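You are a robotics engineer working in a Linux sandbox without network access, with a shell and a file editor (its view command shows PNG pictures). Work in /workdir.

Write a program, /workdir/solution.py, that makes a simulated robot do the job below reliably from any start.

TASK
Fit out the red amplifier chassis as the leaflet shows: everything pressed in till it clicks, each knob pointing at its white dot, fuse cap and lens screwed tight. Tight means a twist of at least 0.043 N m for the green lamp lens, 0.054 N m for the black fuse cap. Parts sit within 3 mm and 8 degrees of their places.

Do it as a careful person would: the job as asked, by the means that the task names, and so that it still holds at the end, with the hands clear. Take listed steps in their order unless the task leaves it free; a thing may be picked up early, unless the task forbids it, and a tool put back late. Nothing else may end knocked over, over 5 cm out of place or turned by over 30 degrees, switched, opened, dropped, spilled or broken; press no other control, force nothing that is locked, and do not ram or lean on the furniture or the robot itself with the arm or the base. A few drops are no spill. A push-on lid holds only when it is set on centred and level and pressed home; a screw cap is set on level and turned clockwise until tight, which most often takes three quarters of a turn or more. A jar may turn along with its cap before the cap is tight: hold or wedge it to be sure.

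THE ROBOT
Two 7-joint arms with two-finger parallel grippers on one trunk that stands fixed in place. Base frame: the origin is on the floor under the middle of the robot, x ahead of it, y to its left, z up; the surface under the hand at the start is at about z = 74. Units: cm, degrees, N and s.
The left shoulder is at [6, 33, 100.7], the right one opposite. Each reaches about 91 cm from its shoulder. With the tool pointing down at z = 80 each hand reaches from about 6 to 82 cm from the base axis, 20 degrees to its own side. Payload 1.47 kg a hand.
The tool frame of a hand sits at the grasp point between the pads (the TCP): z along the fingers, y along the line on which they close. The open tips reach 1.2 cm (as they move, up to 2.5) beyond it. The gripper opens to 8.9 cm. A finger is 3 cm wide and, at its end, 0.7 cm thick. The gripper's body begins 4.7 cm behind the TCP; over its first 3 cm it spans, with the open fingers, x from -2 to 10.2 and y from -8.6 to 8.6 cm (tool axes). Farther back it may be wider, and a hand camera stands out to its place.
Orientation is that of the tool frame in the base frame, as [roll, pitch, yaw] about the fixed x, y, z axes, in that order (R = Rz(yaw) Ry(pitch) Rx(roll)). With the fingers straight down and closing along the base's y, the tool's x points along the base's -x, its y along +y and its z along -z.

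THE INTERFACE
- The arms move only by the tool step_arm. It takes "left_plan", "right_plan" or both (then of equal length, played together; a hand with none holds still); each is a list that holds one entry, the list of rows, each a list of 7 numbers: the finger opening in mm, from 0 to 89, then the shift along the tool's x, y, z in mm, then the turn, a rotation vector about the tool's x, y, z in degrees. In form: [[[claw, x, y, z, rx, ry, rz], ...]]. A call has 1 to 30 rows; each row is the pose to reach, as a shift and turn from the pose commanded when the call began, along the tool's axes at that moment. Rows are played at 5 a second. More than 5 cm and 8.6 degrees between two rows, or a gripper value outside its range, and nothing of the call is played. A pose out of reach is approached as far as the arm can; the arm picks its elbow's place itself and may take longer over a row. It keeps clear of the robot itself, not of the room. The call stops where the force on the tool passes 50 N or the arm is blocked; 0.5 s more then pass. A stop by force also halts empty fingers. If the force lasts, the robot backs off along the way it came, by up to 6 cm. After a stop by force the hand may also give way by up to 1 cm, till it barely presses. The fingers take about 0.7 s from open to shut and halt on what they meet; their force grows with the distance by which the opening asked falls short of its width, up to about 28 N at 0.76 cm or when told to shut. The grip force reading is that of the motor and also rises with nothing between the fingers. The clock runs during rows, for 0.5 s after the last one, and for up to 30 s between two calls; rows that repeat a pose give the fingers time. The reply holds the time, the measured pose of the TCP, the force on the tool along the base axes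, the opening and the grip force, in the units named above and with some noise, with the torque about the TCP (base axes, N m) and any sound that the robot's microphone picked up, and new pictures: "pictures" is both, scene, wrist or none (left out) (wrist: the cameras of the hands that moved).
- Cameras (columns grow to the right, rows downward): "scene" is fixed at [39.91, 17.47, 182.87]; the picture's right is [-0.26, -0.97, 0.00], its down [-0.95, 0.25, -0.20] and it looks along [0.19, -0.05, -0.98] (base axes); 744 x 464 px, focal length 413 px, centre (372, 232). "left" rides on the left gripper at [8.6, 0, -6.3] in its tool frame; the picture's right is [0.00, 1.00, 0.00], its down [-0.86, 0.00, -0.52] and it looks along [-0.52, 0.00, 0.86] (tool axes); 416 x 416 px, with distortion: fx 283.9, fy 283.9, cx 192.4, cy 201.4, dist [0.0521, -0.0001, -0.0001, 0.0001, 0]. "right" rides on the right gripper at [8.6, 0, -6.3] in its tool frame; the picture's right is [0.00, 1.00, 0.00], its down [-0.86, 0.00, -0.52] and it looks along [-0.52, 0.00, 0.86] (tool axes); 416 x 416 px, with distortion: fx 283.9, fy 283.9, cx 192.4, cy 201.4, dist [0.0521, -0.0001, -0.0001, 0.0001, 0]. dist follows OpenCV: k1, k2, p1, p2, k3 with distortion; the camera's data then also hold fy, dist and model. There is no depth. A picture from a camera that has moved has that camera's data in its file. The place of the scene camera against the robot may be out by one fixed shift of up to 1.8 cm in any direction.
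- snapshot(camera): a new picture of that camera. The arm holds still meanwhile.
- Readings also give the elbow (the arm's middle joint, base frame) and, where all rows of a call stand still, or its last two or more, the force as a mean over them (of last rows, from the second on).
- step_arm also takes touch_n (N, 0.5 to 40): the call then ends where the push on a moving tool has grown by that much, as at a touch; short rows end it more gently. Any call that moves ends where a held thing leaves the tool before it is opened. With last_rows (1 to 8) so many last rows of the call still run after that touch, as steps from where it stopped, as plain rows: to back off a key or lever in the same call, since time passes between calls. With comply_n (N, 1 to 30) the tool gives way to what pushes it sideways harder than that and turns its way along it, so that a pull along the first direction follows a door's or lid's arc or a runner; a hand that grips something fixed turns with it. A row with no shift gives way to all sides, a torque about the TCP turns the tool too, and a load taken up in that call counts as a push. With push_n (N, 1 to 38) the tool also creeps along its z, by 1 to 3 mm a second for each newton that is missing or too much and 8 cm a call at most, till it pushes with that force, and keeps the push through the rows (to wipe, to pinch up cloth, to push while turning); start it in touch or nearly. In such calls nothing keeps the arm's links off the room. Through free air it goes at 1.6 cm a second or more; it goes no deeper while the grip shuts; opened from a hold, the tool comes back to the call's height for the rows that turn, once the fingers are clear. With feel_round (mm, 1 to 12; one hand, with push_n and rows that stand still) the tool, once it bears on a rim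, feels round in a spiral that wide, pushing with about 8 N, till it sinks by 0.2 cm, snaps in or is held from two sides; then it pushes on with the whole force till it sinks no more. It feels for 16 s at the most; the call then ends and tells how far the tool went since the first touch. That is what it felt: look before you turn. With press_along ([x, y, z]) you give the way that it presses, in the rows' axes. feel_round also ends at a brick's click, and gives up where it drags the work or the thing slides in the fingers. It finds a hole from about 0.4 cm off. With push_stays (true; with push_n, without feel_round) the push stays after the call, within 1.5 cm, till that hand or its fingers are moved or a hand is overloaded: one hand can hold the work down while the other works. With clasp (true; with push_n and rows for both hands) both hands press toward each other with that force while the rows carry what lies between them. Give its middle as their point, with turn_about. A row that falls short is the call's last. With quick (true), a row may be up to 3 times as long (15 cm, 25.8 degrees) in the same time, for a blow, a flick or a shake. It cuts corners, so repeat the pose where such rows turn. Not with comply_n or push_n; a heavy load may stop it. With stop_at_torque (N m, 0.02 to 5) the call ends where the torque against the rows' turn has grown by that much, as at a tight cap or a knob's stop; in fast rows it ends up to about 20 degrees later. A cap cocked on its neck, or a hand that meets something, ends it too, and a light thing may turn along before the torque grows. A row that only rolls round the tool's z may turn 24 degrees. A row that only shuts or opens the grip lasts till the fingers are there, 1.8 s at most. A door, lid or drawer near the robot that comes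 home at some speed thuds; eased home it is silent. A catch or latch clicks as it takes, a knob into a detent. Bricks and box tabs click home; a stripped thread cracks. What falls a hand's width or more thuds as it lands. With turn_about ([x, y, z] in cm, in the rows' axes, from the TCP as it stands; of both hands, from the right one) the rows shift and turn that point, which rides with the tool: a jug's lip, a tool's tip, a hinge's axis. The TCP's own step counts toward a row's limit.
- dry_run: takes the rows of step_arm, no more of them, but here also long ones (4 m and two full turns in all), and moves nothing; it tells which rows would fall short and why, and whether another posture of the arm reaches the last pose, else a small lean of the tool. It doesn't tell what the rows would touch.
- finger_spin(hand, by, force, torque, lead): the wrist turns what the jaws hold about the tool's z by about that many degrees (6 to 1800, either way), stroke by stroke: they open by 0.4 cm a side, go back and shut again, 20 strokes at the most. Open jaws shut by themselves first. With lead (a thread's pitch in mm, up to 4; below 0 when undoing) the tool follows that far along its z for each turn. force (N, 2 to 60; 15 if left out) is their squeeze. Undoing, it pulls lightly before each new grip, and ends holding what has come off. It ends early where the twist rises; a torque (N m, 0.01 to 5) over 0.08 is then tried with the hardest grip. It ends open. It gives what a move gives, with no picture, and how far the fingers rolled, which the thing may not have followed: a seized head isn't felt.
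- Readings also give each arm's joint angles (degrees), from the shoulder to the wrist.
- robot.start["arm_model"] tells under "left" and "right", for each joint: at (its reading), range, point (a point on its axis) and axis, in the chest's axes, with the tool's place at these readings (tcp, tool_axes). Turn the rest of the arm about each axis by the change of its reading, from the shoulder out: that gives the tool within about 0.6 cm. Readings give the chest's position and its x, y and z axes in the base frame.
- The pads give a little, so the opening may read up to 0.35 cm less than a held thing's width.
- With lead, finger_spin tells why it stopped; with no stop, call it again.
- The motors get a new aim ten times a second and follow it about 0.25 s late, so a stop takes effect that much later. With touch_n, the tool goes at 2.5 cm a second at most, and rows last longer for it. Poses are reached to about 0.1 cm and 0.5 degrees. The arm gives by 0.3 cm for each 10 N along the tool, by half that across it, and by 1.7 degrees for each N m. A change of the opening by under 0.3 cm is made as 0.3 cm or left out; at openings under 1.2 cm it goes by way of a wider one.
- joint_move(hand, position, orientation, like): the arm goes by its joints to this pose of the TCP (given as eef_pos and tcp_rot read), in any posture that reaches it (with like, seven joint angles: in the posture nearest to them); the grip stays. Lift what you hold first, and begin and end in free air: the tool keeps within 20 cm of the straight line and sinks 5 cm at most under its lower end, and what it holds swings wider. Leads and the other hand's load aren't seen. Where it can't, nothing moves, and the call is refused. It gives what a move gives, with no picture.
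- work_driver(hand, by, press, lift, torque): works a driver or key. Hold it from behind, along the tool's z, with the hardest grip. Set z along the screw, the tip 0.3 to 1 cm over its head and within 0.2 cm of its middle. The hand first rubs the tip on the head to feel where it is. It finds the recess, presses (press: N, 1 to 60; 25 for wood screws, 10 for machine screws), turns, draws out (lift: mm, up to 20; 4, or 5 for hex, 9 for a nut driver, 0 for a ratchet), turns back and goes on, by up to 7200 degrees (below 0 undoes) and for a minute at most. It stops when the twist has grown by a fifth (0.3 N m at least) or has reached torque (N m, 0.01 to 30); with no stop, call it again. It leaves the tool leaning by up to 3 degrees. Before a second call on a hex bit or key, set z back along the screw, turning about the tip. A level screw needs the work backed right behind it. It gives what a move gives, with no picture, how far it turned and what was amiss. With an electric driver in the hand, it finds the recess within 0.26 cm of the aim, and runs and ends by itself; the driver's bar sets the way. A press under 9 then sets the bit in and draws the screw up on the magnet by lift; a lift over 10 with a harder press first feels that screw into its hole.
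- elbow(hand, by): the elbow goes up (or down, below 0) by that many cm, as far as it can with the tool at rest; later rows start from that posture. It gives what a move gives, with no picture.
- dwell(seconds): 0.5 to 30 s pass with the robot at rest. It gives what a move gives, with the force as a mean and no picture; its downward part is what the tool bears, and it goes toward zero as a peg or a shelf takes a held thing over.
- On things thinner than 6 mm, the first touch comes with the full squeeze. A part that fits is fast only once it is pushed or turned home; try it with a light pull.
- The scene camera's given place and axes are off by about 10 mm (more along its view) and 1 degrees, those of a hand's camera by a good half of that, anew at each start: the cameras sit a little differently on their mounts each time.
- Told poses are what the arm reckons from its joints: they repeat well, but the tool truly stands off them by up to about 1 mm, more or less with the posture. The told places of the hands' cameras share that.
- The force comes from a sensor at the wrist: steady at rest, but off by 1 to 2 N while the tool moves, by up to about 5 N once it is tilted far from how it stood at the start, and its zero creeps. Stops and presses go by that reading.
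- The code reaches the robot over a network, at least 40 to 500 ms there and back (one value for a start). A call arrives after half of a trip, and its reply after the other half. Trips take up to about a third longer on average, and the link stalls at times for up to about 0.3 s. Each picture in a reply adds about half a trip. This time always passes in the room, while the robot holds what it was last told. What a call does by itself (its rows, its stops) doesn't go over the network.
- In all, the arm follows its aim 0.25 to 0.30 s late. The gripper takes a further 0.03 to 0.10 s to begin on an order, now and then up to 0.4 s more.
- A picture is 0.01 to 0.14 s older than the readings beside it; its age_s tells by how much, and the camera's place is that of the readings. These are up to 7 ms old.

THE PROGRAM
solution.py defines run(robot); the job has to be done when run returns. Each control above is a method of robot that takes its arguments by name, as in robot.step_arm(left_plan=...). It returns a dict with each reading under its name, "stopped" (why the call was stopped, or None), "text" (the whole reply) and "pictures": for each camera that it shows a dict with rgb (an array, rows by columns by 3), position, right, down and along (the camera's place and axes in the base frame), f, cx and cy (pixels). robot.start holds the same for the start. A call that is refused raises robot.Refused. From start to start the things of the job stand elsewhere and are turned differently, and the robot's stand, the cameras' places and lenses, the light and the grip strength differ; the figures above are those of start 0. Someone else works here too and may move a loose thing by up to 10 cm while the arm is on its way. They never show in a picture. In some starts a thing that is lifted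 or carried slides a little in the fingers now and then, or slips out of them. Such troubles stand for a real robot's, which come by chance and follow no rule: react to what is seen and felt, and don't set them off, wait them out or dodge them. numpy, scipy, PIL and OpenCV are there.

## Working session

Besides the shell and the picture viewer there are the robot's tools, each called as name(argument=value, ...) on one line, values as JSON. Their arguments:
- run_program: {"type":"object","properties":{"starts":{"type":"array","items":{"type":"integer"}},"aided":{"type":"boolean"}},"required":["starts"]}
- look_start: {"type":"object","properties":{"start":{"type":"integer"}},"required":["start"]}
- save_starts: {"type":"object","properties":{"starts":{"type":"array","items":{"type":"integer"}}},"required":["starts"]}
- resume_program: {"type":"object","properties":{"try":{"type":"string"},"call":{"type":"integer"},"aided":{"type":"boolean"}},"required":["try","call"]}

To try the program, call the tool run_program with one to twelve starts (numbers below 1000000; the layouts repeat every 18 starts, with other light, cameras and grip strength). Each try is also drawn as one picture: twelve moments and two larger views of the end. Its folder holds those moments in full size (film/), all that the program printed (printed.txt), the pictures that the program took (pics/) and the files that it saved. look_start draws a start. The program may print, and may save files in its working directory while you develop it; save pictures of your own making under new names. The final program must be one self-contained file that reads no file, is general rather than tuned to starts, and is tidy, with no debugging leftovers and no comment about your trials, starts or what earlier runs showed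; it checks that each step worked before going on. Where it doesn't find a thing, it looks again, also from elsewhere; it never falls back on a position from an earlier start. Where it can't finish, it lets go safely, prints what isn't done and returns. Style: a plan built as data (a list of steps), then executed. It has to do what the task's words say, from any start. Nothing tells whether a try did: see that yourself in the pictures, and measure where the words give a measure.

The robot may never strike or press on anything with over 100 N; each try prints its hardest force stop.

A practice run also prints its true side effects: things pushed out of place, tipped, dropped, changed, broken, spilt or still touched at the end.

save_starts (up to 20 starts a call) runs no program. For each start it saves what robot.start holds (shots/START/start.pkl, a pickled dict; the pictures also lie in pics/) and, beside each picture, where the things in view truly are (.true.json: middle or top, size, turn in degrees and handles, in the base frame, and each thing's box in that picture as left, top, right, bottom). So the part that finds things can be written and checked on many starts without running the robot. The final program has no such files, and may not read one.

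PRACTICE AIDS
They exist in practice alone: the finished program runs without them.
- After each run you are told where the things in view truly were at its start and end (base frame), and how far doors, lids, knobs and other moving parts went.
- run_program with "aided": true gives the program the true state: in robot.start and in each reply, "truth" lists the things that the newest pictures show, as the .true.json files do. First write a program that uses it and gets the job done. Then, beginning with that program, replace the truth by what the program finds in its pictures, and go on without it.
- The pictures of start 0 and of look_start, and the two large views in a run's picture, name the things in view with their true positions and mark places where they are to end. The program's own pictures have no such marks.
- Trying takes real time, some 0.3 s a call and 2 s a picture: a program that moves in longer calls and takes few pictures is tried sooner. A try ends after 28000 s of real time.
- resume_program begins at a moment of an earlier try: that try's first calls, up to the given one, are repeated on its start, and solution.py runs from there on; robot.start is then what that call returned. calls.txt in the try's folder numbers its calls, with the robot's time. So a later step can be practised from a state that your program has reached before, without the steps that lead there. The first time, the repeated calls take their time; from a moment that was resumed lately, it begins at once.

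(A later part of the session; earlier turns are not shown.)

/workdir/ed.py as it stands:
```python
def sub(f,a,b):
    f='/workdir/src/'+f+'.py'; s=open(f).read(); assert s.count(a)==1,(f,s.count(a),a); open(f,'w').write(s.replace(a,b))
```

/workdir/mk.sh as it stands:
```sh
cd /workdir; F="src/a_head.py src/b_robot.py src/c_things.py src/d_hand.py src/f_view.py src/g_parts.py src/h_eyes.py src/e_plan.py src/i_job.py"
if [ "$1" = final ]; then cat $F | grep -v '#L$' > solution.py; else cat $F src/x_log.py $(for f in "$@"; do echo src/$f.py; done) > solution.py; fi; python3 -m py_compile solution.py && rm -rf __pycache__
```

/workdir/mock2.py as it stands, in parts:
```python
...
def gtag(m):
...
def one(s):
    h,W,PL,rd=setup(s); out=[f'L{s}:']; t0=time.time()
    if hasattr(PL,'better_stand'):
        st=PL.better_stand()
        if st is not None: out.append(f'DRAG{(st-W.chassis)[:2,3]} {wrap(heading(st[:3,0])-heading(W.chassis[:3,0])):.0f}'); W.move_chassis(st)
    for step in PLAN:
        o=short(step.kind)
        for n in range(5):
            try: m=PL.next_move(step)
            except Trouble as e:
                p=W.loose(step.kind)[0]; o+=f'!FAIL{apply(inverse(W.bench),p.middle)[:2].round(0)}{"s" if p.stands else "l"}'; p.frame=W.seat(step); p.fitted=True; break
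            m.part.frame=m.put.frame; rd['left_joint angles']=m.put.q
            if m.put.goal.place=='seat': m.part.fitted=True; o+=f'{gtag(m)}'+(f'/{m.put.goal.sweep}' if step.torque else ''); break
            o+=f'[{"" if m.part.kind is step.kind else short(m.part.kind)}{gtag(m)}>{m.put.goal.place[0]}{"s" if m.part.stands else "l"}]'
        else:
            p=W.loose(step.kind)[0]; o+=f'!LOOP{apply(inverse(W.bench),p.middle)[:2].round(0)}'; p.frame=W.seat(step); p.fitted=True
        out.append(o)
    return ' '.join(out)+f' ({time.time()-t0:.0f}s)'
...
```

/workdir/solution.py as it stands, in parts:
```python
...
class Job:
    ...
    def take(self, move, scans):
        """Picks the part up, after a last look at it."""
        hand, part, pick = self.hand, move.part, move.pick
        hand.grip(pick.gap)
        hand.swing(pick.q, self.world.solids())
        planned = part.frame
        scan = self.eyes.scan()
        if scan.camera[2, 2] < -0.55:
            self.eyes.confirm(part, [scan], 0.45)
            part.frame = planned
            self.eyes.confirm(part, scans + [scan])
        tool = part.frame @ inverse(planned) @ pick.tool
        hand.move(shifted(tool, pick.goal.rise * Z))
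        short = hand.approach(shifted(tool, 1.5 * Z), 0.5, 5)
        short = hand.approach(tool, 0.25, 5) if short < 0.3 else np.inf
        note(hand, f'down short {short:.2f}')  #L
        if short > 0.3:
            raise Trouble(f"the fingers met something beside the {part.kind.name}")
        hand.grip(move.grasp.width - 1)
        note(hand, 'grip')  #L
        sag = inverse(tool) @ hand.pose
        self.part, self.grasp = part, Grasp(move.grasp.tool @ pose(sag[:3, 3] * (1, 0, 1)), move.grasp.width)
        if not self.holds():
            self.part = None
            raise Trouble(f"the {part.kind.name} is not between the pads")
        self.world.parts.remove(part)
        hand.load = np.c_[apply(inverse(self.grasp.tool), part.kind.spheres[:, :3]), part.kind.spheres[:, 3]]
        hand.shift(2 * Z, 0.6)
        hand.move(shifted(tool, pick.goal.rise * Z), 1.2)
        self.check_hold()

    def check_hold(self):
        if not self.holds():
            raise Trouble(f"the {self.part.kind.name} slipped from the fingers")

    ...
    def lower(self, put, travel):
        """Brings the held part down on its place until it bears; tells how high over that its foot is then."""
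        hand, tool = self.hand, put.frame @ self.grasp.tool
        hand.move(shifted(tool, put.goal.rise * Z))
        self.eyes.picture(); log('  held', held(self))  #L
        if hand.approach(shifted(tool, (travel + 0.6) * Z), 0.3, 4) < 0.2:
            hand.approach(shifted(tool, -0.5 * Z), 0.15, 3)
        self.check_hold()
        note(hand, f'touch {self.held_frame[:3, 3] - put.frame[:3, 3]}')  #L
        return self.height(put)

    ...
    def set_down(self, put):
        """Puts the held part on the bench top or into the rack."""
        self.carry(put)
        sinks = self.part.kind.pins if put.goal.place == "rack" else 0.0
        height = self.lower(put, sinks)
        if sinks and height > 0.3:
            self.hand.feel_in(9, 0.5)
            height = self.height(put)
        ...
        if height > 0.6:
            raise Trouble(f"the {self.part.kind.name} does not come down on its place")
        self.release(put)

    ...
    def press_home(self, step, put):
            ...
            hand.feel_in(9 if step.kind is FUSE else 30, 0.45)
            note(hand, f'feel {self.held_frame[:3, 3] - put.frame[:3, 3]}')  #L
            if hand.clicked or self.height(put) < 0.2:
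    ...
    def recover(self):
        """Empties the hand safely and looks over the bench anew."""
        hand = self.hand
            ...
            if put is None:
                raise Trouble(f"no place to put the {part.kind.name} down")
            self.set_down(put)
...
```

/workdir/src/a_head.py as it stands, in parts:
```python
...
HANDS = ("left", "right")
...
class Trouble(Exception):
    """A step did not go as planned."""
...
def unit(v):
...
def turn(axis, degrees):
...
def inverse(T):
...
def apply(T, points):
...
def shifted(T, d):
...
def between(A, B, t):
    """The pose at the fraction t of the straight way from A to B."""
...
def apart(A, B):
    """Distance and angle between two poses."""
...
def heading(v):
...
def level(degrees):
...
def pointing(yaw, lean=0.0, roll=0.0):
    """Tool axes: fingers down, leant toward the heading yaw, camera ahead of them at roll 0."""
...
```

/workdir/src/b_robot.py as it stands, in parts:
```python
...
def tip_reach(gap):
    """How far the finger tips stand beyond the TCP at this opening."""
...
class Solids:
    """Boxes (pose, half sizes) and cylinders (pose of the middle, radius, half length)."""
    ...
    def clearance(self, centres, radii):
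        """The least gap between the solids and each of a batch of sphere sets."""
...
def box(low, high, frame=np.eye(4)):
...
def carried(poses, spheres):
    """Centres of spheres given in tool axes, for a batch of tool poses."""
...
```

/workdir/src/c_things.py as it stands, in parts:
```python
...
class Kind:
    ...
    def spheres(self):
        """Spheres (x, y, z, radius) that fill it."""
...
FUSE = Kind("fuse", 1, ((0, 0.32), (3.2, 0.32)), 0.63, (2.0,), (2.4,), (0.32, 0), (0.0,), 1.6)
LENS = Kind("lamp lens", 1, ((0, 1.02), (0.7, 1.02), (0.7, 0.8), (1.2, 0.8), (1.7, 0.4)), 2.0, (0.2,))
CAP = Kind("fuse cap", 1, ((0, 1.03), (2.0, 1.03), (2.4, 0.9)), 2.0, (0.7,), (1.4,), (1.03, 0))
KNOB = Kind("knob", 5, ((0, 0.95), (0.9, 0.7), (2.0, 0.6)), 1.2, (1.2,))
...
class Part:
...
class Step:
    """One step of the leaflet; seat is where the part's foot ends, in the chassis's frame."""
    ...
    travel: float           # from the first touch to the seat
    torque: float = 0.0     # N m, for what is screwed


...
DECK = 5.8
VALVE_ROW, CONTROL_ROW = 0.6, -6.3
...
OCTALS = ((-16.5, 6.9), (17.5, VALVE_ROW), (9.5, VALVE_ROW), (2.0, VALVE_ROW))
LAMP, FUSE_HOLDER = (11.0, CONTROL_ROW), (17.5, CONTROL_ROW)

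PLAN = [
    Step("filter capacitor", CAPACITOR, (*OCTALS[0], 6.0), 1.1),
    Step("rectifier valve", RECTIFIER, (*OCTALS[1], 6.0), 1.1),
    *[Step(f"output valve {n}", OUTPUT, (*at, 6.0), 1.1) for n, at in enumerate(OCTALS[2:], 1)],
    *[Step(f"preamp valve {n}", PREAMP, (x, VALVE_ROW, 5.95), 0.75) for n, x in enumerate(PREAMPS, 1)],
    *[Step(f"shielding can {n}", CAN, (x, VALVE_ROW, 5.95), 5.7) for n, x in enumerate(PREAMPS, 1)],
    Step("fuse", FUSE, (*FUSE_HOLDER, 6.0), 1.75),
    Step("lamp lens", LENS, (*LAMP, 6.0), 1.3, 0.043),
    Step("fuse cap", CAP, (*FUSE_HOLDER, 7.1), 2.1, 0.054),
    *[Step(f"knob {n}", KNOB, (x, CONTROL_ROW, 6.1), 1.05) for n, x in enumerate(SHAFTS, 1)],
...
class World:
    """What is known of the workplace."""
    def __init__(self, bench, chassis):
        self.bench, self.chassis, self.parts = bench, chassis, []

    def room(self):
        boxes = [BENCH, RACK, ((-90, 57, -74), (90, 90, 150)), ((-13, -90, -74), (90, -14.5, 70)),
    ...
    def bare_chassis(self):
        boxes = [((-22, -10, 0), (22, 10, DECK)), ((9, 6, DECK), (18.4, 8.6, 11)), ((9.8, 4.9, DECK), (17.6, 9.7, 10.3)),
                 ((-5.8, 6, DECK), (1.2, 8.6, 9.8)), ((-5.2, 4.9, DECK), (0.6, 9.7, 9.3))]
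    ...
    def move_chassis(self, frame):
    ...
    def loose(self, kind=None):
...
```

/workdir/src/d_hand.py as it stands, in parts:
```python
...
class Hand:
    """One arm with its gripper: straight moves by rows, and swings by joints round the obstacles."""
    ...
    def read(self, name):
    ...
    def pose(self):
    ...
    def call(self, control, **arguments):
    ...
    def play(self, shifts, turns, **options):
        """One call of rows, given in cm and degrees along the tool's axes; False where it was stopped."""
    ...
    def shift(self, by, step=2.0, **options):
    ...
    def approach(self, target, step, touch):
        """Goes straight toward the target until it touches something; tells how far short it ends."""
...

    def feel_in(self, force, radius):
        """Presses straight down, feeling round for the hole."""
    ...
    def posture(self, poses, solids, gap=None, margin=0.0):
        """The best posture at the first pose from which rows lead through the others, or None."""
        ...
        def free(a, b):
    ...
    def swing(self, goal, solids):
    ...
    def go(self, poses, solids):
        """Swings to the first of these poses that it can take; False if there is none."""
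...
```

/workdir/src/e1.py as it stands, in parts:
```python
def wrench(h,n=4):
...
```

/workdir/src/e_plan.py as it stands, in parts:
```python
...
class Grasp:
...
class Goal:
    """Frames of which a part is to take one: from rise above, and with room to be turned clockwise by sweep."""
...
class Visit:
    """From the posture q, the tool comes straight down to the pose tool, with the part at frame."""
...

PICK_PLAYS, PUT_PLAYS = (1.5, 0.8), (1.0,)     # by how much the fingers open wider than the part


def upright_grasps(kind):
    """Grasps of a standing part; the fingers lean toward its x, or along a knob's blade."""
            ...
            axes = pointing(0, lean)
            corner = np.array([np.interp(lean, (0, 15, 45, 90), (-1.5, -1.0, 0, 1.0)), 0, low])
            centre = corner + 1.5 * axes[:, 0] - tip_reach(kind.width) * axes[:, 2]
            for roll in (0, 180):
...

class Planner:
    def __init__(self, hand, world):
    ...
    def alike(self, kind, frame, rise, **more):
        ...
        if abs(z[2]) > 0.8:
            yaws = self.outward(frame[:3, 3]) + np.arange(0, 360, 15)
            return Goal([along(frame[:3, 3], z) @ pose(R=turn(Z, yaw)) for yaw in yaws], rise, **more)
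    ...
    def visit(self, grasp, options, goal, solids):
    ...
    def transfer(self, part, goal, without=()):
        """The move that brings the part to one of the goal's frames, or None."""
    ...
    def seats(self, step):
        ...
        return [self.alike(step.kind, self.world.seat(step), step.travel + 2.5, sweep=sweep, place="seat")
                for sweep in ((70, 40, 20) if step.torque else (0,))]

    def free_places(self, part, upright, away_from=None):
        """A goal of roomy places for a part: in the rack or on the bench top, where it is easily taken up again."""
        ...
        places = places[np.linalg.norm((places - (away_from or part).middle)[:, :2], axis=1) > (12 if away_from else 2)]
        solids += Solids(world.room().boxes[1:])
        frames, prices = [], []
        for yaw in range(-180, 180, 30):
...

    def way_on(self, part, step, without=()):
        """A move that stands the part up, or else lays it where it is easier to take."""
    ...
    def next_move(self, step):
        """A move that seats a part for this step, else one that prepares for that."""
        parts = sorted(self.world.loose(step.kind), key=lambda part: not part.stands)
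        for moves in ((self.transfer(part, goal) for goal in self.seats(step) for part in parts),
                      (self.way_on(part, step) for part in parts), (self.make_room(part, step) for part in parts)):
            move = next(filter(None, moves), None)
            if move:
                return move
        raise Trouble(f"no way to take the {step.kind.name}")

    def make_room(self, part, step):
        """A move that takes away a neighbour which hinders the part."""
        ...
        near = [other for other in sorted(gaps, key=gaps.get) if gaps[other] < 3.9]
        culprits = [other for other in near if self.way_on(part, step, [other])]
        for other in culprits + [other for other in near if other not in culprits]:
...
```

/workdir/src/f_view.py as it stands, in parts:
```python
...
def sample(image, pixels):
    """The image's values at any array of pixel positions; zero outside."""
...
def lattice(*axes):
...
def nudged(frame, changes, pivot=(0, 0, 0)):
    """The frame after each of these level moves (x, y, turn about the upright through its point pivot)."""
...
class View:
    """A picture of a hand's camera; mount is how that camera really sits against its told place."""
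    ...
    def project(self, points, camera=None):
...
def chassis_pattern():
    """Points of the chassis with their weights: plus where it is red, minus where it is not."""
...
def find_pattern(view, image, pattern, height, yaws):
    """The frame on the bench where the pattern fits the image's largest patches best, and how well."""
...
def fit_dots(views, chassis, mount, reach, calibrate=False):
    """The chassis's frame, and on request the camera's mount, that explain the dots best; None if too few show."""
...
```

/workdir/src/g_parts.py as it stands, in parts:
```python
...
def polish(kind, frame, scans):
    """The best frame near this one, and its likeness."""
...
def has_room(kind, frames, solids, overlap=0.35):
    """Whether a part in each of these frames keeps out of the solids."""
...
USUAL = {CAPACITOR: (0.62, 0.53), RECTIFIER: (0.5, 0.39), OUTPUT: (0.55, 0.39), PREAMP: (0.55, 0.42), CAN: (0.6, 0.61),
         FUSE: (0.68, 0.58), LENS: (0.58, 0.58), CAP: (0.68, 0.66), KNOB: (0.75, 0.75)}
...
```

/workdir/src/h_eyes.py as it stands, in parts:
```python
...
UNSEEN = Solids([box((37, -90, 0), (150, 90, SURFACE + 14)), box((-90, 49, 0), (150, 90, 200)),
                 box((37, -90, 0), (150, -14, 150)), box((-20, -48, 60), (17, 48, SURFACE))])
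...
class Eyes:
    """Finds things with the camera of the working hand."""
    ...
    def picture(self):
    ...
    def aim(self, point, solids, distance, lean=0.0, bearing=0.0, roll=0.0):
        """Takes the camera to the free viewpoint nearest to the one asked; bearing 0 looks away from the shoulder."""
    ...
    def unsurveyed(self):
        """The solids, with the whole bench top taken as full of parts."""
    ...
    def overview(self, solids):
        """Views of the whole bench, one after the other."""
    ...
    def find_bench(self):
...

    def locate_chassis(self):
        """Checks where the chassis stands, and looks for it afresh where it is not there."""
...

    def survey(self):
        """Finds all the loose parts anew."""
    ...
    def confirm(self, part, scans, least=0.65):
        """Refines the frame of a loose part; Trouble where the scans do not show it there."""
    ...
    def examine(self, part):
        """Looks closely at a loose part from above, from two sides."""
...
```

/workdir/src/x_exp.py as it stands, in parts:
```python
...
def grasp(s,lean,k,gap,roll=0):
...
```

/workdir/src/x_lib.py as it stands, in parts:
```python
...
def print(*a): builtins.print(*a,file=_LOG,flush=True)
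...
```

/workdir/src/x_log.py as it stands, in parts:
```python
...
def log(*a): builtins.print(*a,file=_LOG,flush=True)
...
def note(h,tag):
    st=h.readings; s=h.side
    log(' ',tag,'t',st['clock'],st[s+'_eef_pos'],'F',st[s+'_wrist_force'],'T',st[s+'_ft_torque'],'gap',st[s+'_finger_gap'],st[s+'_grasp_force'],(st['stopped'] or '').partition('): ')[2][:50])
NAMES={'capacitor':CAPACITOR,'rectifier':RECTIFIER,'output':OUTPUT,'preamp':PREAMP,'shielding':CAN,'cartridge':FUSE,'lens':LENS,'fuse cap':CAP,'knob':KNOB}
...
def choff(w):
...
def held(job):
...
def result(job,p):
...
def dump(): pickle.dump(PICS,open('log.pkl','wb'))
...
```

```bash
cd /workdir; python3 - <<'E'
from ed import sub
sub('c_things','(1.7, 0.4)), 2.0, (0.2,))','(1.7, 0.4)), 2.0, (0.17,))')
sub('c_things','2.0, (0.7,), (1.4,), (1.03, 0))','2.0, (0.7, 1.25), (1.4,), (1.03, 0))')
sub('c_things','''    torque: float = 0.0     # N m, for what is screwed
''','''    way: str = "press"      # press till it clicks, drop in, or screw
    torque: float = 0.0     # N m at which a screwed part is tight
''')
sub('c_things','''    Step("fuse", FUSE, (*FUSE_HOLDER, 6.0), 1.75),
    Step("lamp lens", LENS, (*LAMP, 6.0), 1.3, 0.043),
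    Step("fuse cap", CAP, (*FUSE_HOLDER, 7.1), 2.1, 0.054),''','''    Step("fuse", FUSE, (*FUSE_HOLDER, 5.85), 1.9, "drop"),
    Step("lamp lens", LENS, (*LAMP, 6.05), 1.25, "screw", 0.043),
    Step("fuse cap", CAP, (*FUSE_HOLDER, 7.05), 2.1, "screw", 0.054),''')
sub('c_things','''LAMP, FUSE_HOLDER = (11.0, CONTROL_ROW), (17.5, CONTROL_ROW)
''','''LAMP, FUSE_HOLDER = (11.0, CONTROL_ROW), (17.5, CONTROL_ROW)
CHASSIS = ((-22, -10, 0), (22, 10, DECK))
TRANSFORMERS = ((-2.3, 7.3), (13.7, 7.3))
''')
sub('c_things','boxes = [((-22, -10, 0), (22, 10, DECK)), ((9, 6','boxes = [CHASSIS, ((9, 6')
sub('c_things','''        self.bench, self.chassis, self.parts = bench, chassis, []
''','''        self.bench, self.chassis, self.parts = bench, chassis, []
        self.reserved = Solids()        # where the chassis is about to go
''')
sub('e_plan','''            corner = np.array([np.interp(lean, (0, 15, 45, 90), (-1.5, -1.0, 0, 1.0)), 0, low])
''','''            corner = np.array([np.interp(lean, (0, 15, 45, 90), (-1.5, -0.55 if kind in (LENS, CAP) else -1.0, 0, 1.0)), 0, low])
''')
sub('e_plan','np.arange(0, 360, 15)','np.arange(0, 360, 5 if more.get("sweep") else 15)')
sub('e_plan','((70, 40, 20) if step.torque else (0,))','((60, 40, 30, 20) if step.way == "screw" else (0,))')
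sub('e_plan','        solids += Solids(world.room().boxes[1:])\n','        solids += Solids(world.room().boxes[1:]) + world.reserved\n')
sub('e_plan','def way_on(self, part, step, without=()):','def way_on(self, part, without=()):')
sub('e_plan','(self.way_on(part, step) for part in parts), (self.make_room(part, step) for part in parts)):','map(self.way_on, parts), map(self.make_room, parts)):')
sub('e_plan','def make_room(self, part, step):','def make_room(self, part):')
sub('e_plan','self.way_on(part, step, [other])','self.way_on(part, [other])')
s=open('src/e_plan.py').read()
s+='''
    def seatable(self, step, chassis):
        """Whether the step can be done, with all earlier ones done, where the chassis stands at this frame."""
        world = World(self.world.bench, chassis)
        world.parts = [Part(earlier.kind, world.seat(earlier), True) for earlier in PLAN[:PLAN.index(step)]]
        goal, solids, grasps = Planner(self.hand, world).seats(step)[-1], world.solids(), self.grasps(step.kind, True)
        options = self.options(step.kind, grasps, goal, solids, PUT_PLAYS)
        return any(found and self.visit(grasp, found, goal, solids) for grasp, found in zip(grasps, options))

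    def reach_limits(self):
        """For each step, the distance from the shoulder that its seat may have; None where all are near enough."""
        limits, needs = [], []
        for step in PLAN:
            way = (self.hand.arm.shoulder - self.world.seat(step)[:3, 3]) * (1, 1, 0)
            nearer = (d for d in np.arange(-0.4, 15) if self.seatable(step, shifted(self.world.chassis, d * unit(way))))
            needs.append(next(nearer, 15))
            limits.append(np.linalg.norm(way) - (needs[-1] + 0.8 if needs[-1] > 0 else -2))
        log('needs', np.array(needs))  #L
        return np.array(limits) if max(needs) > 0 else None

    def pulls(self, limits):
        """Pulls at the transformers that bring the seats within their limits: (handle, frames of the chassis)."""
        world, shoulder = self.world, self.hand.arm.shoulder
        outline = np.r_[lattice(np.linspace(-22, 22, 23), (-10, 10), [1]), lattice((-22, 22), np.linspace(-10, 10, 11), [1])]
        seats, fixed = np.array([step.seat for step in PLAN]), Solids(world.room().boxes[1:4])

        def cost(pulls):
            end = pulls[-1][1][-1] if pulls else world.chassis
            beyond = np.linalg.norm((apply(end, seats) - shoulder)[:, :2], axis=1) - limits
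            return np.maximum(beyond, 0).sum() + sum(0.4 + 0.03 * len(frames) for _, frames in pulls)

        plans = [[]]
        for _ in range(3):
            for plan in list(plans):
                start = plan[-1][1][-1] if plan else world.chassis
                for handle in TRANSFORMERS:
                    if np.linalg.norm((apply(start, (*handle, 0)) - shoulder)[:2]) > 76:
                        continue
                    for angle in range(-60, 61, 12):
                        frames = trailing(start, handle, start[:3, :3] @ level(90 + angle), 12)
                        count = np.cumprod(fixed.clearance(carried(frames, outline), np.zeros(len(outline))) > 1.0).sum()
                        plans += [plan + [(handle, frames[:n])] for n in range(1, count + 1)]
            plans = sorted(plans, key=cost)[:12]
        return plans[0]

    def handle_grip(self, handle):
        """A way down to a grip across a transformer, or None."""
        chassis, solids = self.world.chassis, self.world.solids()
        for lean in (0, 7, 14, 20):
            for roll in (90, -90):
                axes = pointing(heading(-chassis[:3, 1]), lean, roll)
                tips = apply(chassis, (*handle, DECK + 0.7 + 4.2 * np.sin(np.radians(lean))))
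                tool = pose(tips - (tip_reach(HANDLE_WIDTH) - 1.5) * axes[:, 2] + 1.5 * Z, axes)
                q = self.hand.posture([shifted(tool, h * Z) for h in (7, 3.5, 0)], solids, HANDLE_WIDTH + 3)
                if q is not None:
                    return Visit(chassis, tool, Goal([], 7.0), HANDLE_WIDTH + 3, q)
        return None
'''
s=s.replace('''class Planner:''','''def trailing(chassis, handle, way, length):
    """The frames that the chassis slides through, cm by cm, as its handle is pulled this way."""
    frames = [chassis]
    for _ in range(length):
        lever = frames[-1][:3, :3] @ (*handle, 0)
        spin = np.degrees(np.cross(lever, way)[2] / (GYRATION ** 2 + lever @ lever))
        frames.append(nudged(frames[-1], (*way[:2], spin), (*handle, 0))[0])
    return np.array(frames[1:])


class Planner:''').replace('''PICK_PLAYS, PUT_PLAYS = (1.5, 0.8), (1.0,)     # by how much the fingers open wider than the part
''','''PICK_PLAYS, PUT_PLAYS = (1.5, 0.8), (1.0,)     # by how much the fingers open wider than the part
HANDLE_WIDTH = 4.7      # of a transformer, by which the chassis is pulled
GYRATION = 15.0         # how far from its middle the chassis rubs on the bench, on average
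''')
open('src/e_plan.py','w').write(s)

sub('d_hand','''    def feel_in(self, force, radius):''','''    def wrench(self, readings=3):
        """Force and torque on the tool at rest, along its own axes."""
        taken = []
        for _ in range(readings):
            self.call("dwell", seconds=0.5)
            taken.append([self.read("wrist_force"), self.read("ft_torque")])
        return np.mean(taken, 0) @ self.pose[:3, :3]

    def force(self, zero):
        """The force on the tool, in the base frame, over that of the wrench zero."""
        return self.read("wrist_force") - self.pose[:3, :3] @ zero[0]

    def ease(self, zero):
        """Gives way until the tool no longer presses on anything."""
        for _ in range(12):
            if np.linalg.norm(self.force(zero)) < 4:
                break
            self.shift(0.025 * self.force(zero), 0.3)

    def turn_down(self, axis, degrees, **options):
        """Turns clockwise about the upright through this point; False where it was stopped."""
        start, rows = self.pose, int(np.ceil(abs(degrees) / 2))
        pivot = apply(inverse(start), (*axis[:2], start[2, 3]))
        turns = np.outer(np.arange(1, rows + 1) * -degrees / rows, start[2, :3])
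        return self.play(np.zeros((rows, 3)), turns, turn_about=pivot.tolist(), **options)

    def feel_in(self, force, radius):''')

s=open('src/h_eyes.py').read()
a=s.index('    def locate_chassis(self):'); b=s.index('    def survey(self):')
s=s[:a]+'''    def locate_chassis(self, moved=False):
        """Checks where the chassis stands, and looks for it afresh where it is not there."""
        world = self.world
        for search_first in (False, True):
            if search_first:
                view = next(self.overview(self.unsurveyed() + UNSEEN), None)
                found = view and find_pattern(view, view.red, chassis_pattern(), world.chassis[2, 3], np.arange(0, 360, 6))
                if not found or found[1] < 0.4:
                    break
                world.move_chassis(found[0])
                moved = True
            views, fit = [], None
            for x, lean, roll in ((-7, 10, 0), (-2, 25, 50), (-12, 25, -50), (-7, 0, 120)):
                if self.aim(apply(world.chassis, (x, CONTROL_ROW, DECK)), self.unsurveyed(), 26, lean, 0, roll):
                    views.append(View(self.picture(), self.mount))
                    fit = fit_dots(views, world.chassis, self.mount, 1.5)
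                    log('  chassis', fit and ((fit[0] - world.chassis)[:2, 3], round(apart(fit[0], world.chassis)[1], 2)), choff(world))  #L
                    if fit and not moved and np.less(apart(fit[0], world.chassis), (0.15, 0.4)).all():
                        return
            if fit:
                world.move_chassis(fit[0])
                return
        raise Trouble("the chassis is not to be found")

'''+s[b:]
s+='''
    def still_there(self, part, scans):
        """A last look at a part from just over it, and from the sides again where that leaves a doubt."""
        seen, scan = part.frame, self.scan()
        if sample(scan.open, scan.project(apply(seen, part.kind.spheres[:, :3]))).mean() < 0.7 or scan.camera[2, 2] > -0.55:
            return True
        frame, score = polish(part.kind, seen, [scan])
        log('  last look', round(score / USUAL[part.kind][int(part.stands)], 2), np.round(apart(frame, seen), 2))  #L
        if score < 0.5 * USUAL[part.kind][int(part.stands)] or apart(frame, seen)[0] > 0.5:
            return False
        self.confirm(part, scans + [scan])
        return True

    def inspect(self, step):
        """Looks at a seat from the side; tells how much what sits there is like the step's part."""
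        seat = self.world.seat(step)
        if self.aim(apply(seat, (0, 0, step.kind.length / 2)), self.world.solids(), 23, 25):
            scan = self.scan(True)
            log('  inspect', f'#{len(PICS) - 1}', round(polish(step.kind, seat, [scan])[1], 2))  #L
'''
open('src/h_eyes.py','w').write(s)
E
cat > src/i_job.py <<'E'


# ---------------------------------------------------------------- the job

class Job:
    def __init__(self, robot):
        readings = dict(robot.start)
        self.hand, self.spare = (Hand(robot, side, readings) for side in HANDS)
        self.hand.other, self.spare.other = self.spare, self.hand
        self.eyes = Eyes(self.hand)
        self.mishaps = (Trouble, robot.Refused)
        self.world = self.planner = None
        self.part = self.grasp = None       # what the hand holds, and how
        self.zero = None                    # the wrench on the tool just before it came down

    def prepare(self):
        self.hand.grip(8.9)
        self.spare.go([pose((22, -30, 108), pointing(20))], UNSEEN)
        self.world = self.eyes.find_bench()
        self.planner = Planner(self.hand, self.world)
        self.eyes.survey()

    def draw_near(self):
        """Pulls the chassis nearer where some of its seats are out of reach."""
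        world, planner = self.world, self.planner
        for _ in range(5):
            limits = planner.reach_limits()
            pulls = [] if limits is None else planner.pulls(limits)
            if not pulls:
                break
            world.reserved = Solids([box(*CHASSIS, frame) for _, frames in pulls for frame in frames])
            self.handle(self.clearing_move)
            self.pull(*pulls[0])
        world.reserved = Solids()

    def clearing_move(self):
        """A move that takes a part out of the chassis's way, or None where that is free."""
        parts = [part for part in self.world.loose() if not has_room(part.kind, part.frame[None], self.world.reserved, -0.9)[0]]
        return self.planner.first_move(map(self.planner.way_on, parts), map(self.planner.make_room, parts)) if parts else None

    def pull(self, handle, frames):
        hand, world = self.hand, self.world
        grip = self.planner.handle_grip(handle)
        if grip is None:
            raise Trouble("the chassis cannot be gripped")
        hand.grip(grip.gap)
        hand.swing(grip.q, world.solids())
        zero = hand.wrench(1)
        if hand.approach(grip.tool, 0.5, 5) > 0.5 or abs(hand.grip(0) - HANDLE_WIDTH - 0.4) > 1.2:
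            raise Trouble("the fingers missed the transformer")
        note(hand, f'handle {handle} {len(frames)} {(frames[-1] - world.chassis)[:2, 3]}')  #L
        hold = inverse(world.chassis) @ hand.pose
        for frame in frames:
            for _ in range(6):
                distance = apart(hand.pose, frame @ hold)[0]
                if distance < 0.3 or np.linalg.norm(hand.force(zero)) > 42:
                    break
                hand.move(between(hand.pose, frame @ hold, min(1, 0.7 / distance)), 0.15)
            note(hand, f'pulled {distance:.2f}')  #L
            if distance > 0.8:
                break
        hand.ease(zero)
        moved = hand.pose @ inverse(hold)
        world.move_chassis(pose((*moved[:2, 3], world.chassis[2, 3]), turn(Z, heading(moved[:3, 0]))))
        hand.grip(grip.gap)
        hand.shift(grip.goal.rise * Z, 1.0)
        self.eyes.locate_chassis(moved=True)
        log('  now', world.chassis[:2, 3], heading(world.chassis[:3, 0]).round(1), 'wanted', frames[-1][:2, 3], heading(frames[-1][:3, 0]).round(1))  #L

    @property
    def held_frame(self):
        return self.hand.pose @ inverse(self.grasp.tool)

    def holds(self):
        return abs(self.hand.gap - self.grasp.width) < 0.35 and self.hand.read("grasp_force") > 8

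    def check_hold(self):
        if not self.holds():
            raise Trouble(f"the {self.part.kind.name} slipped from the fingers")

    def take(self, move, scans):
        """Picks the part up, after a last look at it."""
        hand, part, pick = self.hand, move.part, move.pick
        hand.grip(pick.gap)
        hand.swing(pick.q, self.world.solids())
        planned = part.frame
        if not self.eyes.still_there(part, scans):
            self.eyes.examine(part)
            if apart(part.frame, planned)[0] > 0.5:
                raise Trouble(f"the {part.kind.name} has been moved")
            hand.swing(pick.q, self.world.solids())
        tool = part.frame @ inverse(planned) @ pick.tool
        hand.move(shifted(tool, pick.goal.rise * Z))
        short = hand.approach(shifted(tool, 1.5 * Z), 0.5, 5)
        short = hand.approach(tool, 0.25, 5) if short < 0.3 else np.inf
        if short > 0.3:
            raise Trouble(f"the fingers met something beside the {part.kind.name}")
        hand.grip(move.grasp.width - 1)
        note(hand, f'grip short {short:.2f}')  #L
        sag = inverse(tool) @ hand.pose
        self.part, self.grasp = part, Grasp(move.grasp.tool @ pose(sag[:3, 3] * (1, 0, 1)), move.grasp.width)
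        if not self.holds():
            self.part = None
            raise Trouble(f"the {part.kind.name} is not between the pads")
        self.world.parts.remove(part)
        hand.load = np.c_[apply(inverse(self.grasp.tool), part.kind.spheres[:, :3]), part.kind.spheres[:, 3]]
        hand.shift(2 * Z, 0.6)
        hand.move(shifted(tool, pick.goal.rise * Z), 1.2)
        self.check_hold()

    def lower(self, put, travel):
        """Brings the held part down on its place until it bears; tells how high over that its foot is then."""
        hand, tool = self.hand, put.frame @ self.grasp.tool
        hand.swing(put.q, self.world.solids())
        hand.move(shifted(tool, put.goal.rise * Z))
        self.zero = hand.wrench(1)
        self.eyes.picture(); log('  held', held(self))  #L
        self.check_hold()
        if hand.approach(shifted(tool, (travel + 0.6) * Z), 0.3, 4) < 0.2:
            hand.approach(shifted(tool, -0.5 * Z), 0.15, 3)
        self.check_hold()
        note(hand, f'touch {self.held_frame[:3, 3] - put.frame[:3, 3]}')  #L
        return self.height(put)

    def height(self, put):
        return self.held_frame[2, 3] - put.frame[2, 3]

    def feel_in(self, put, force):
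        self.hand.feel_in(force, 0.45)
        note(self.hand, f'feel {self.held_frame[:3, 3] - put.frame[:3, 3]}')  #L
        return self.height(put)

    def release(self, put, fitted=False):
        hand, part = self.hand, self.part
        hand.ease(self.zero)
        hand.grip(put.gap)
        part.frame, part.fitted = put.frame, fitted
        self.world.parts.append(part)
        self.part, hand.load = None, np.zeros((0, 4))
        hand.shift(2 * Z, 0.7)
        hand.shift((put.goal.rise - 2) * Z, 1.5)

    def set_down(self, put):
        """Puts the held part on the bench top or into the rack."""
        sinks = self.part.kind.pins if put.goal.place == "rack" else 0.0
        height = self.lower(put, sinks)
        if sinks and height > 0.3:
            height = self.feel_in(put, 9)
        if height > 0.6:
            raise Trouble(f"the {self.part.kind.name} does not come down on its place")
        self.release(put)

    def handle(self, next_move):
        """Makes the moves that next_move gives, until there is none or one to a seat: there it ends holding the part."""
        examined = {}
        for _ in range(24):
            move = next_move()
            if move is None:
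                return None
            if move.part not in examined:
                examined[move.part] = self.eyes.examine(move.part)
                continue
            log('==', move.part.kind.name, move.part.middle, 's' if move.part.stands else 'l', gtag(move), '->', move.put.goal.place, move.put.frame[:3, 3], move.put.goal.sweep or '')  #L
            self.take(move, examined.pop(move.part))
            if move.put.goal.place == "seat":
                return move.put
            self.set_down(move.put)
        raise Trouble("no good grasp is to be had")

    def press(self, step, put):
        hand = self.hand
        hand.clicked = False
        height = self.lower(put, step.travel)
        for _ in range(2):
            if height > 0.3 and not hand.clicked:
                height = self.feel_in(put, 30)
        for _ in range(7):
            if hand.clicked or height > 0.45 or hand.force(self.zero)[2] > 33:
                break
            hand.shift(-0.25 * Z, 0.1)
            note(hand, f'push {self.height(put):.2f}')  #L
        if not hand.clicked:
            raise Trouble(f"the {step.name} does not click home")

    def drop(self, step, put):
        if self.lower(put, step.travel) > 0.3 and self.feel_in(put, 9) > 0.3:
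            raise Trouble(f"the {step.name} does not go into its holder")

    def screw(self, step, put):
        hand, axis, sweep = self.hand, put.frame[:3, 3], put.goal.sweep
        if self.lower(put, step.travel) > 0.52 and self.feel_in(put, 8) > 0.6:
            raise Trouble(f"the {step.name} does not sit on its thread")
        home, turned, resisted = put.frame @ self.grasp.tool, 0.0, False
        while turned < 2000:
            start = hand.pose
            if resisted and self.twist(step, axis):
                break
            resisted = not hand.turn_down(axis, sweep - apart(start, hand.pose)[1], stop_at_torque=0.08)
            if turned == 0:  #L
                hand.shift(0.15 * Z); note(hand, f'pull test {hand.force(self.zero)}'); hand.shift(-0.15 * Z)  #L
            turned += apart(start, hand.pose)[1]
            if resisted: note(hand, f'stop {turned:.0f}')  #L
            hand.grip(put.gap)
            hand.move(home)
            hand.move(home)
            self.zero = hand.wrench() if resisted else self.zero
            hand.grip(step.kind.width - 1)
            self.check_hold()
        log('  turned', round(turned))  #L
        if not 250 < turned < 2000:
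            raise Trouble(f"the {step.name} does not run on its thread")

    def twist(self, step, axis):
        """Turns the gripped part on by little steps; True once it takes clearly more than the step's torque."""
        hand = self.hand
        for _ in range(5):
            hand.turn_down(axis, 2)
            force, torque = (hand.wrench() - self.zero) @ hand.pose[:3, :3].T
            twist = torque[2] + np.cross(hand.pose[:3, 3] - axis, force)[2] / 100
            log('    twist', round(twist, 3))  #L
            if twist > step.torque + 0.07:
                return True
        return False

    def recover(self, rise=6.0):
        """Empties the hand safely and looks over the bench anew."""
        hand = self.hand
        if self.part and not self.holds():
            self.part, hand.load = None, np.zeros((0, 4))
        if not self.part:
            hand.grip(hand.gap + 0.8)
        hand.shift(rise * Z, 1.0)
        if self.part:
            part, solids = self.part, self.world.solids()
            goals = (self.planner.free_places(part, upright) for upright in (True, False) if upright or part.kind.rest)
            put = next(filter(None, (self.planner.put(part.kind, self.grasp, goal, solids) for goal in goals)), None)
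            if put is None:
                raise Trouble(f"no place to put the {part.kind.name} down")
            self.set_down(put)
        hand.grip(8.9)
        self.eyes.survey()

    def fit(self, step):
        self.eyes.locate_chassis()
        put = self.handle(lambda: self.planner.next_move(step))
        getattr(self, step.way)(step, put)
        part = self.part  #L
        self.release(put, fitted=True)
        self.eyes.inspect(step)
        log('  RESULT', step.name, result(self, part))  #L

    def persist(self, action, rise=6.0):
        """Does something, and after a mishap tidies up and does it anew."""
        for attempt in range(4):
            try:
                if attempt:
                    self.recover(rise)
                return action()
            except self.mishaps as mishap:
                log('TROUBLE', mishap); note(self.hand, 'then'); self.eyes.picture(); log('     ', f'#{len(PICS) - 1}')  #L
                last = mishap
        raise last


def run(robot):
    job, done = Job(robot), 0
    try:
        job.prepare()
        job.persist(job.draw_near)
        for step in PLAN:
            job.persist(lambda: job.fit(step), max(6.0, step.travel + 2.5))
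            done += 1
    except job.mishaps as mishap:
        print(f"Stopped: {mishap}. Not done: {', '.join(step.name for step in PLAN[done:])}.")
    finally:  #L
        dump()  #L
E
python3 - <<'E'
from ed import sub
sub('e_plan','''        for moves in ((self.transfer(part, goal) for goal in self.seats(step) for part in parts),
                      map(self.way_on, parts), map(self.make_room, parts)):
            move = next(filter(None, moves), None)
            if move:
                return move
        raise Trouble(f"no way to take the {step.kind.name}")
''','''        if not parts:
            raise Trouble(f"no {step.kind.name} is to be found")
        return self.first_move((self.transfer(part, goal) for goal in self.seats(step) for part in parts),
                               map(self.way_on, parts), map(self.make_room, parts))

    @staticmethod
    def first_move(*choices):
        move = next((move for moves in choices for move in moves if move), None)
        if move is None:
            raise Trouble("the hand has no way to the part")
        return move
''')
s=open('/workdir/mock2.py').read()
a=s.index("    if hasattr(PL"); b=s.index("    for step in PLAN:")
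s=s[:a]+'''    for _ in range(5):
        lim=PL.reach_limits(); pulls=[] if lim is None else PL.pulls(lim)
        if not pulls: out.append('' if lim is None else 'STILLFAR'); break
        W.reserved=Solids([box(*CHASSIS,f) for _,fs in pulls for f in fs])
        for _ in range(8):
            parts=[p for p in W.loose() if not has_room(p.kind,p.frame[None],W.reserved,-0.9)[0]]
            if not parts: break
            try: m=PL.first_move(map(PL.way_on,parts),map(PL.make_room,parts))
            except Trouble: out.append('!NOCLEAR'); break
            m.part.frame=m.put.frame; out.append(f'[{short(m.part.kind)}{gtag(m)}>{m.put.goal.place[0]}]')
        hd,fs=pulls[0]; g=PL.handle_grip(hd)
        out.append(f'PULL{len(pulls)}({hd[0]},{g and round(np.degrees(np.arccos(-g.tool[2,2])))},{(fs[-1]-W.chassis)[:2,3].round(1)},{heading(fs[-1][:3,0]):.0f})'); W.move_chassis(fs[-1])
    W.reserved=Solids()
'''+s[b:]
open('/workdir/mock2.py','w').write(s)
E
sh mk.sh; OMP_NUM_THREADS=1 timeout 570 python3 mock2.py 2 7 16 1 9 3
```

```text
L2: [out72wt-8>b] [pre45>r] [pre0>r] !NOCLEAR PULL2(-2.3,14,[-5.8  5.8],85) !NOCLEAR PULL1(13.7,0,[-3.   3.1],91) STILLFAR capa[120wt-8>bl]45 rec0 out0 out45 pre15 pre45 pre!FAIL[ 4. 43.]l can15 can[105>bs]8 can64t8 fuse22 lens[15>bs][0>bs][0>bs][0>bs][0>bs]!LOOP[-6. 48.] cap22/20 knob30 knob22 knob22 knob15 knob15 (27s)
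L7: [preE>b] [capa45>r] [cap0>b] PULL2(-2.3,0,[-7.6 -2.4],86) PULL1(13.7,0,[-1.8  1.3],90)  capa0 rec0 out45 out72 pre38 pre45 pre[E>bl]45 can38 can[105wt-25>bl]38 can[105t-8>bs]0 fuse8 lens8/30 cap8/60 knob30 knob22 knob15 knob8 knob8 (22s)
L16: [out64t16>r] [rec58>r] [can64t-16>b] PULL1(-2.3,7,[-11.6  -3.1],90)  capa90 rec0 out0 out0 pre8 pre45 pre[E>bl]45 can8 can[72t16>bs]8 can72t8 fuse8 lens8/30 cap8/60 knob22 knob15 knob15 knob8 knob15 (18s)
L1: PULL1(-2.3,0,[-1.9  0.3],87)  capa[120>bl]45 rec45 out0 out0 pre38 pre[135wt16>bl]45 pre!FAIL[ 4. 39.]l can38 can30 can[Et8>bl]45 fuse8 lens8/30 cap8/60 knob15 knob8 knob8 knob8 knob8 (16s)
L9:  capa30 rec[105>bl]52 out40 out30 pre64t8 pre[90wt16>bl]45 pre[90w>bl]45 can15 can45t-8 can!FAIL[-10.  55.]l fuse30 lens30/60 cap40/60 knob0 knob0 knob0 knob8 knob15 (10s)
L3:  capa50 rec8 out8 out[90>bl]45 pre64 pre45 pre[E>bl]45 can45 can45 can[E>bl]45 fuse0 lens8/60 cap8/60 knob8 knob8 knob0 knob0 knob0 (11s)
```

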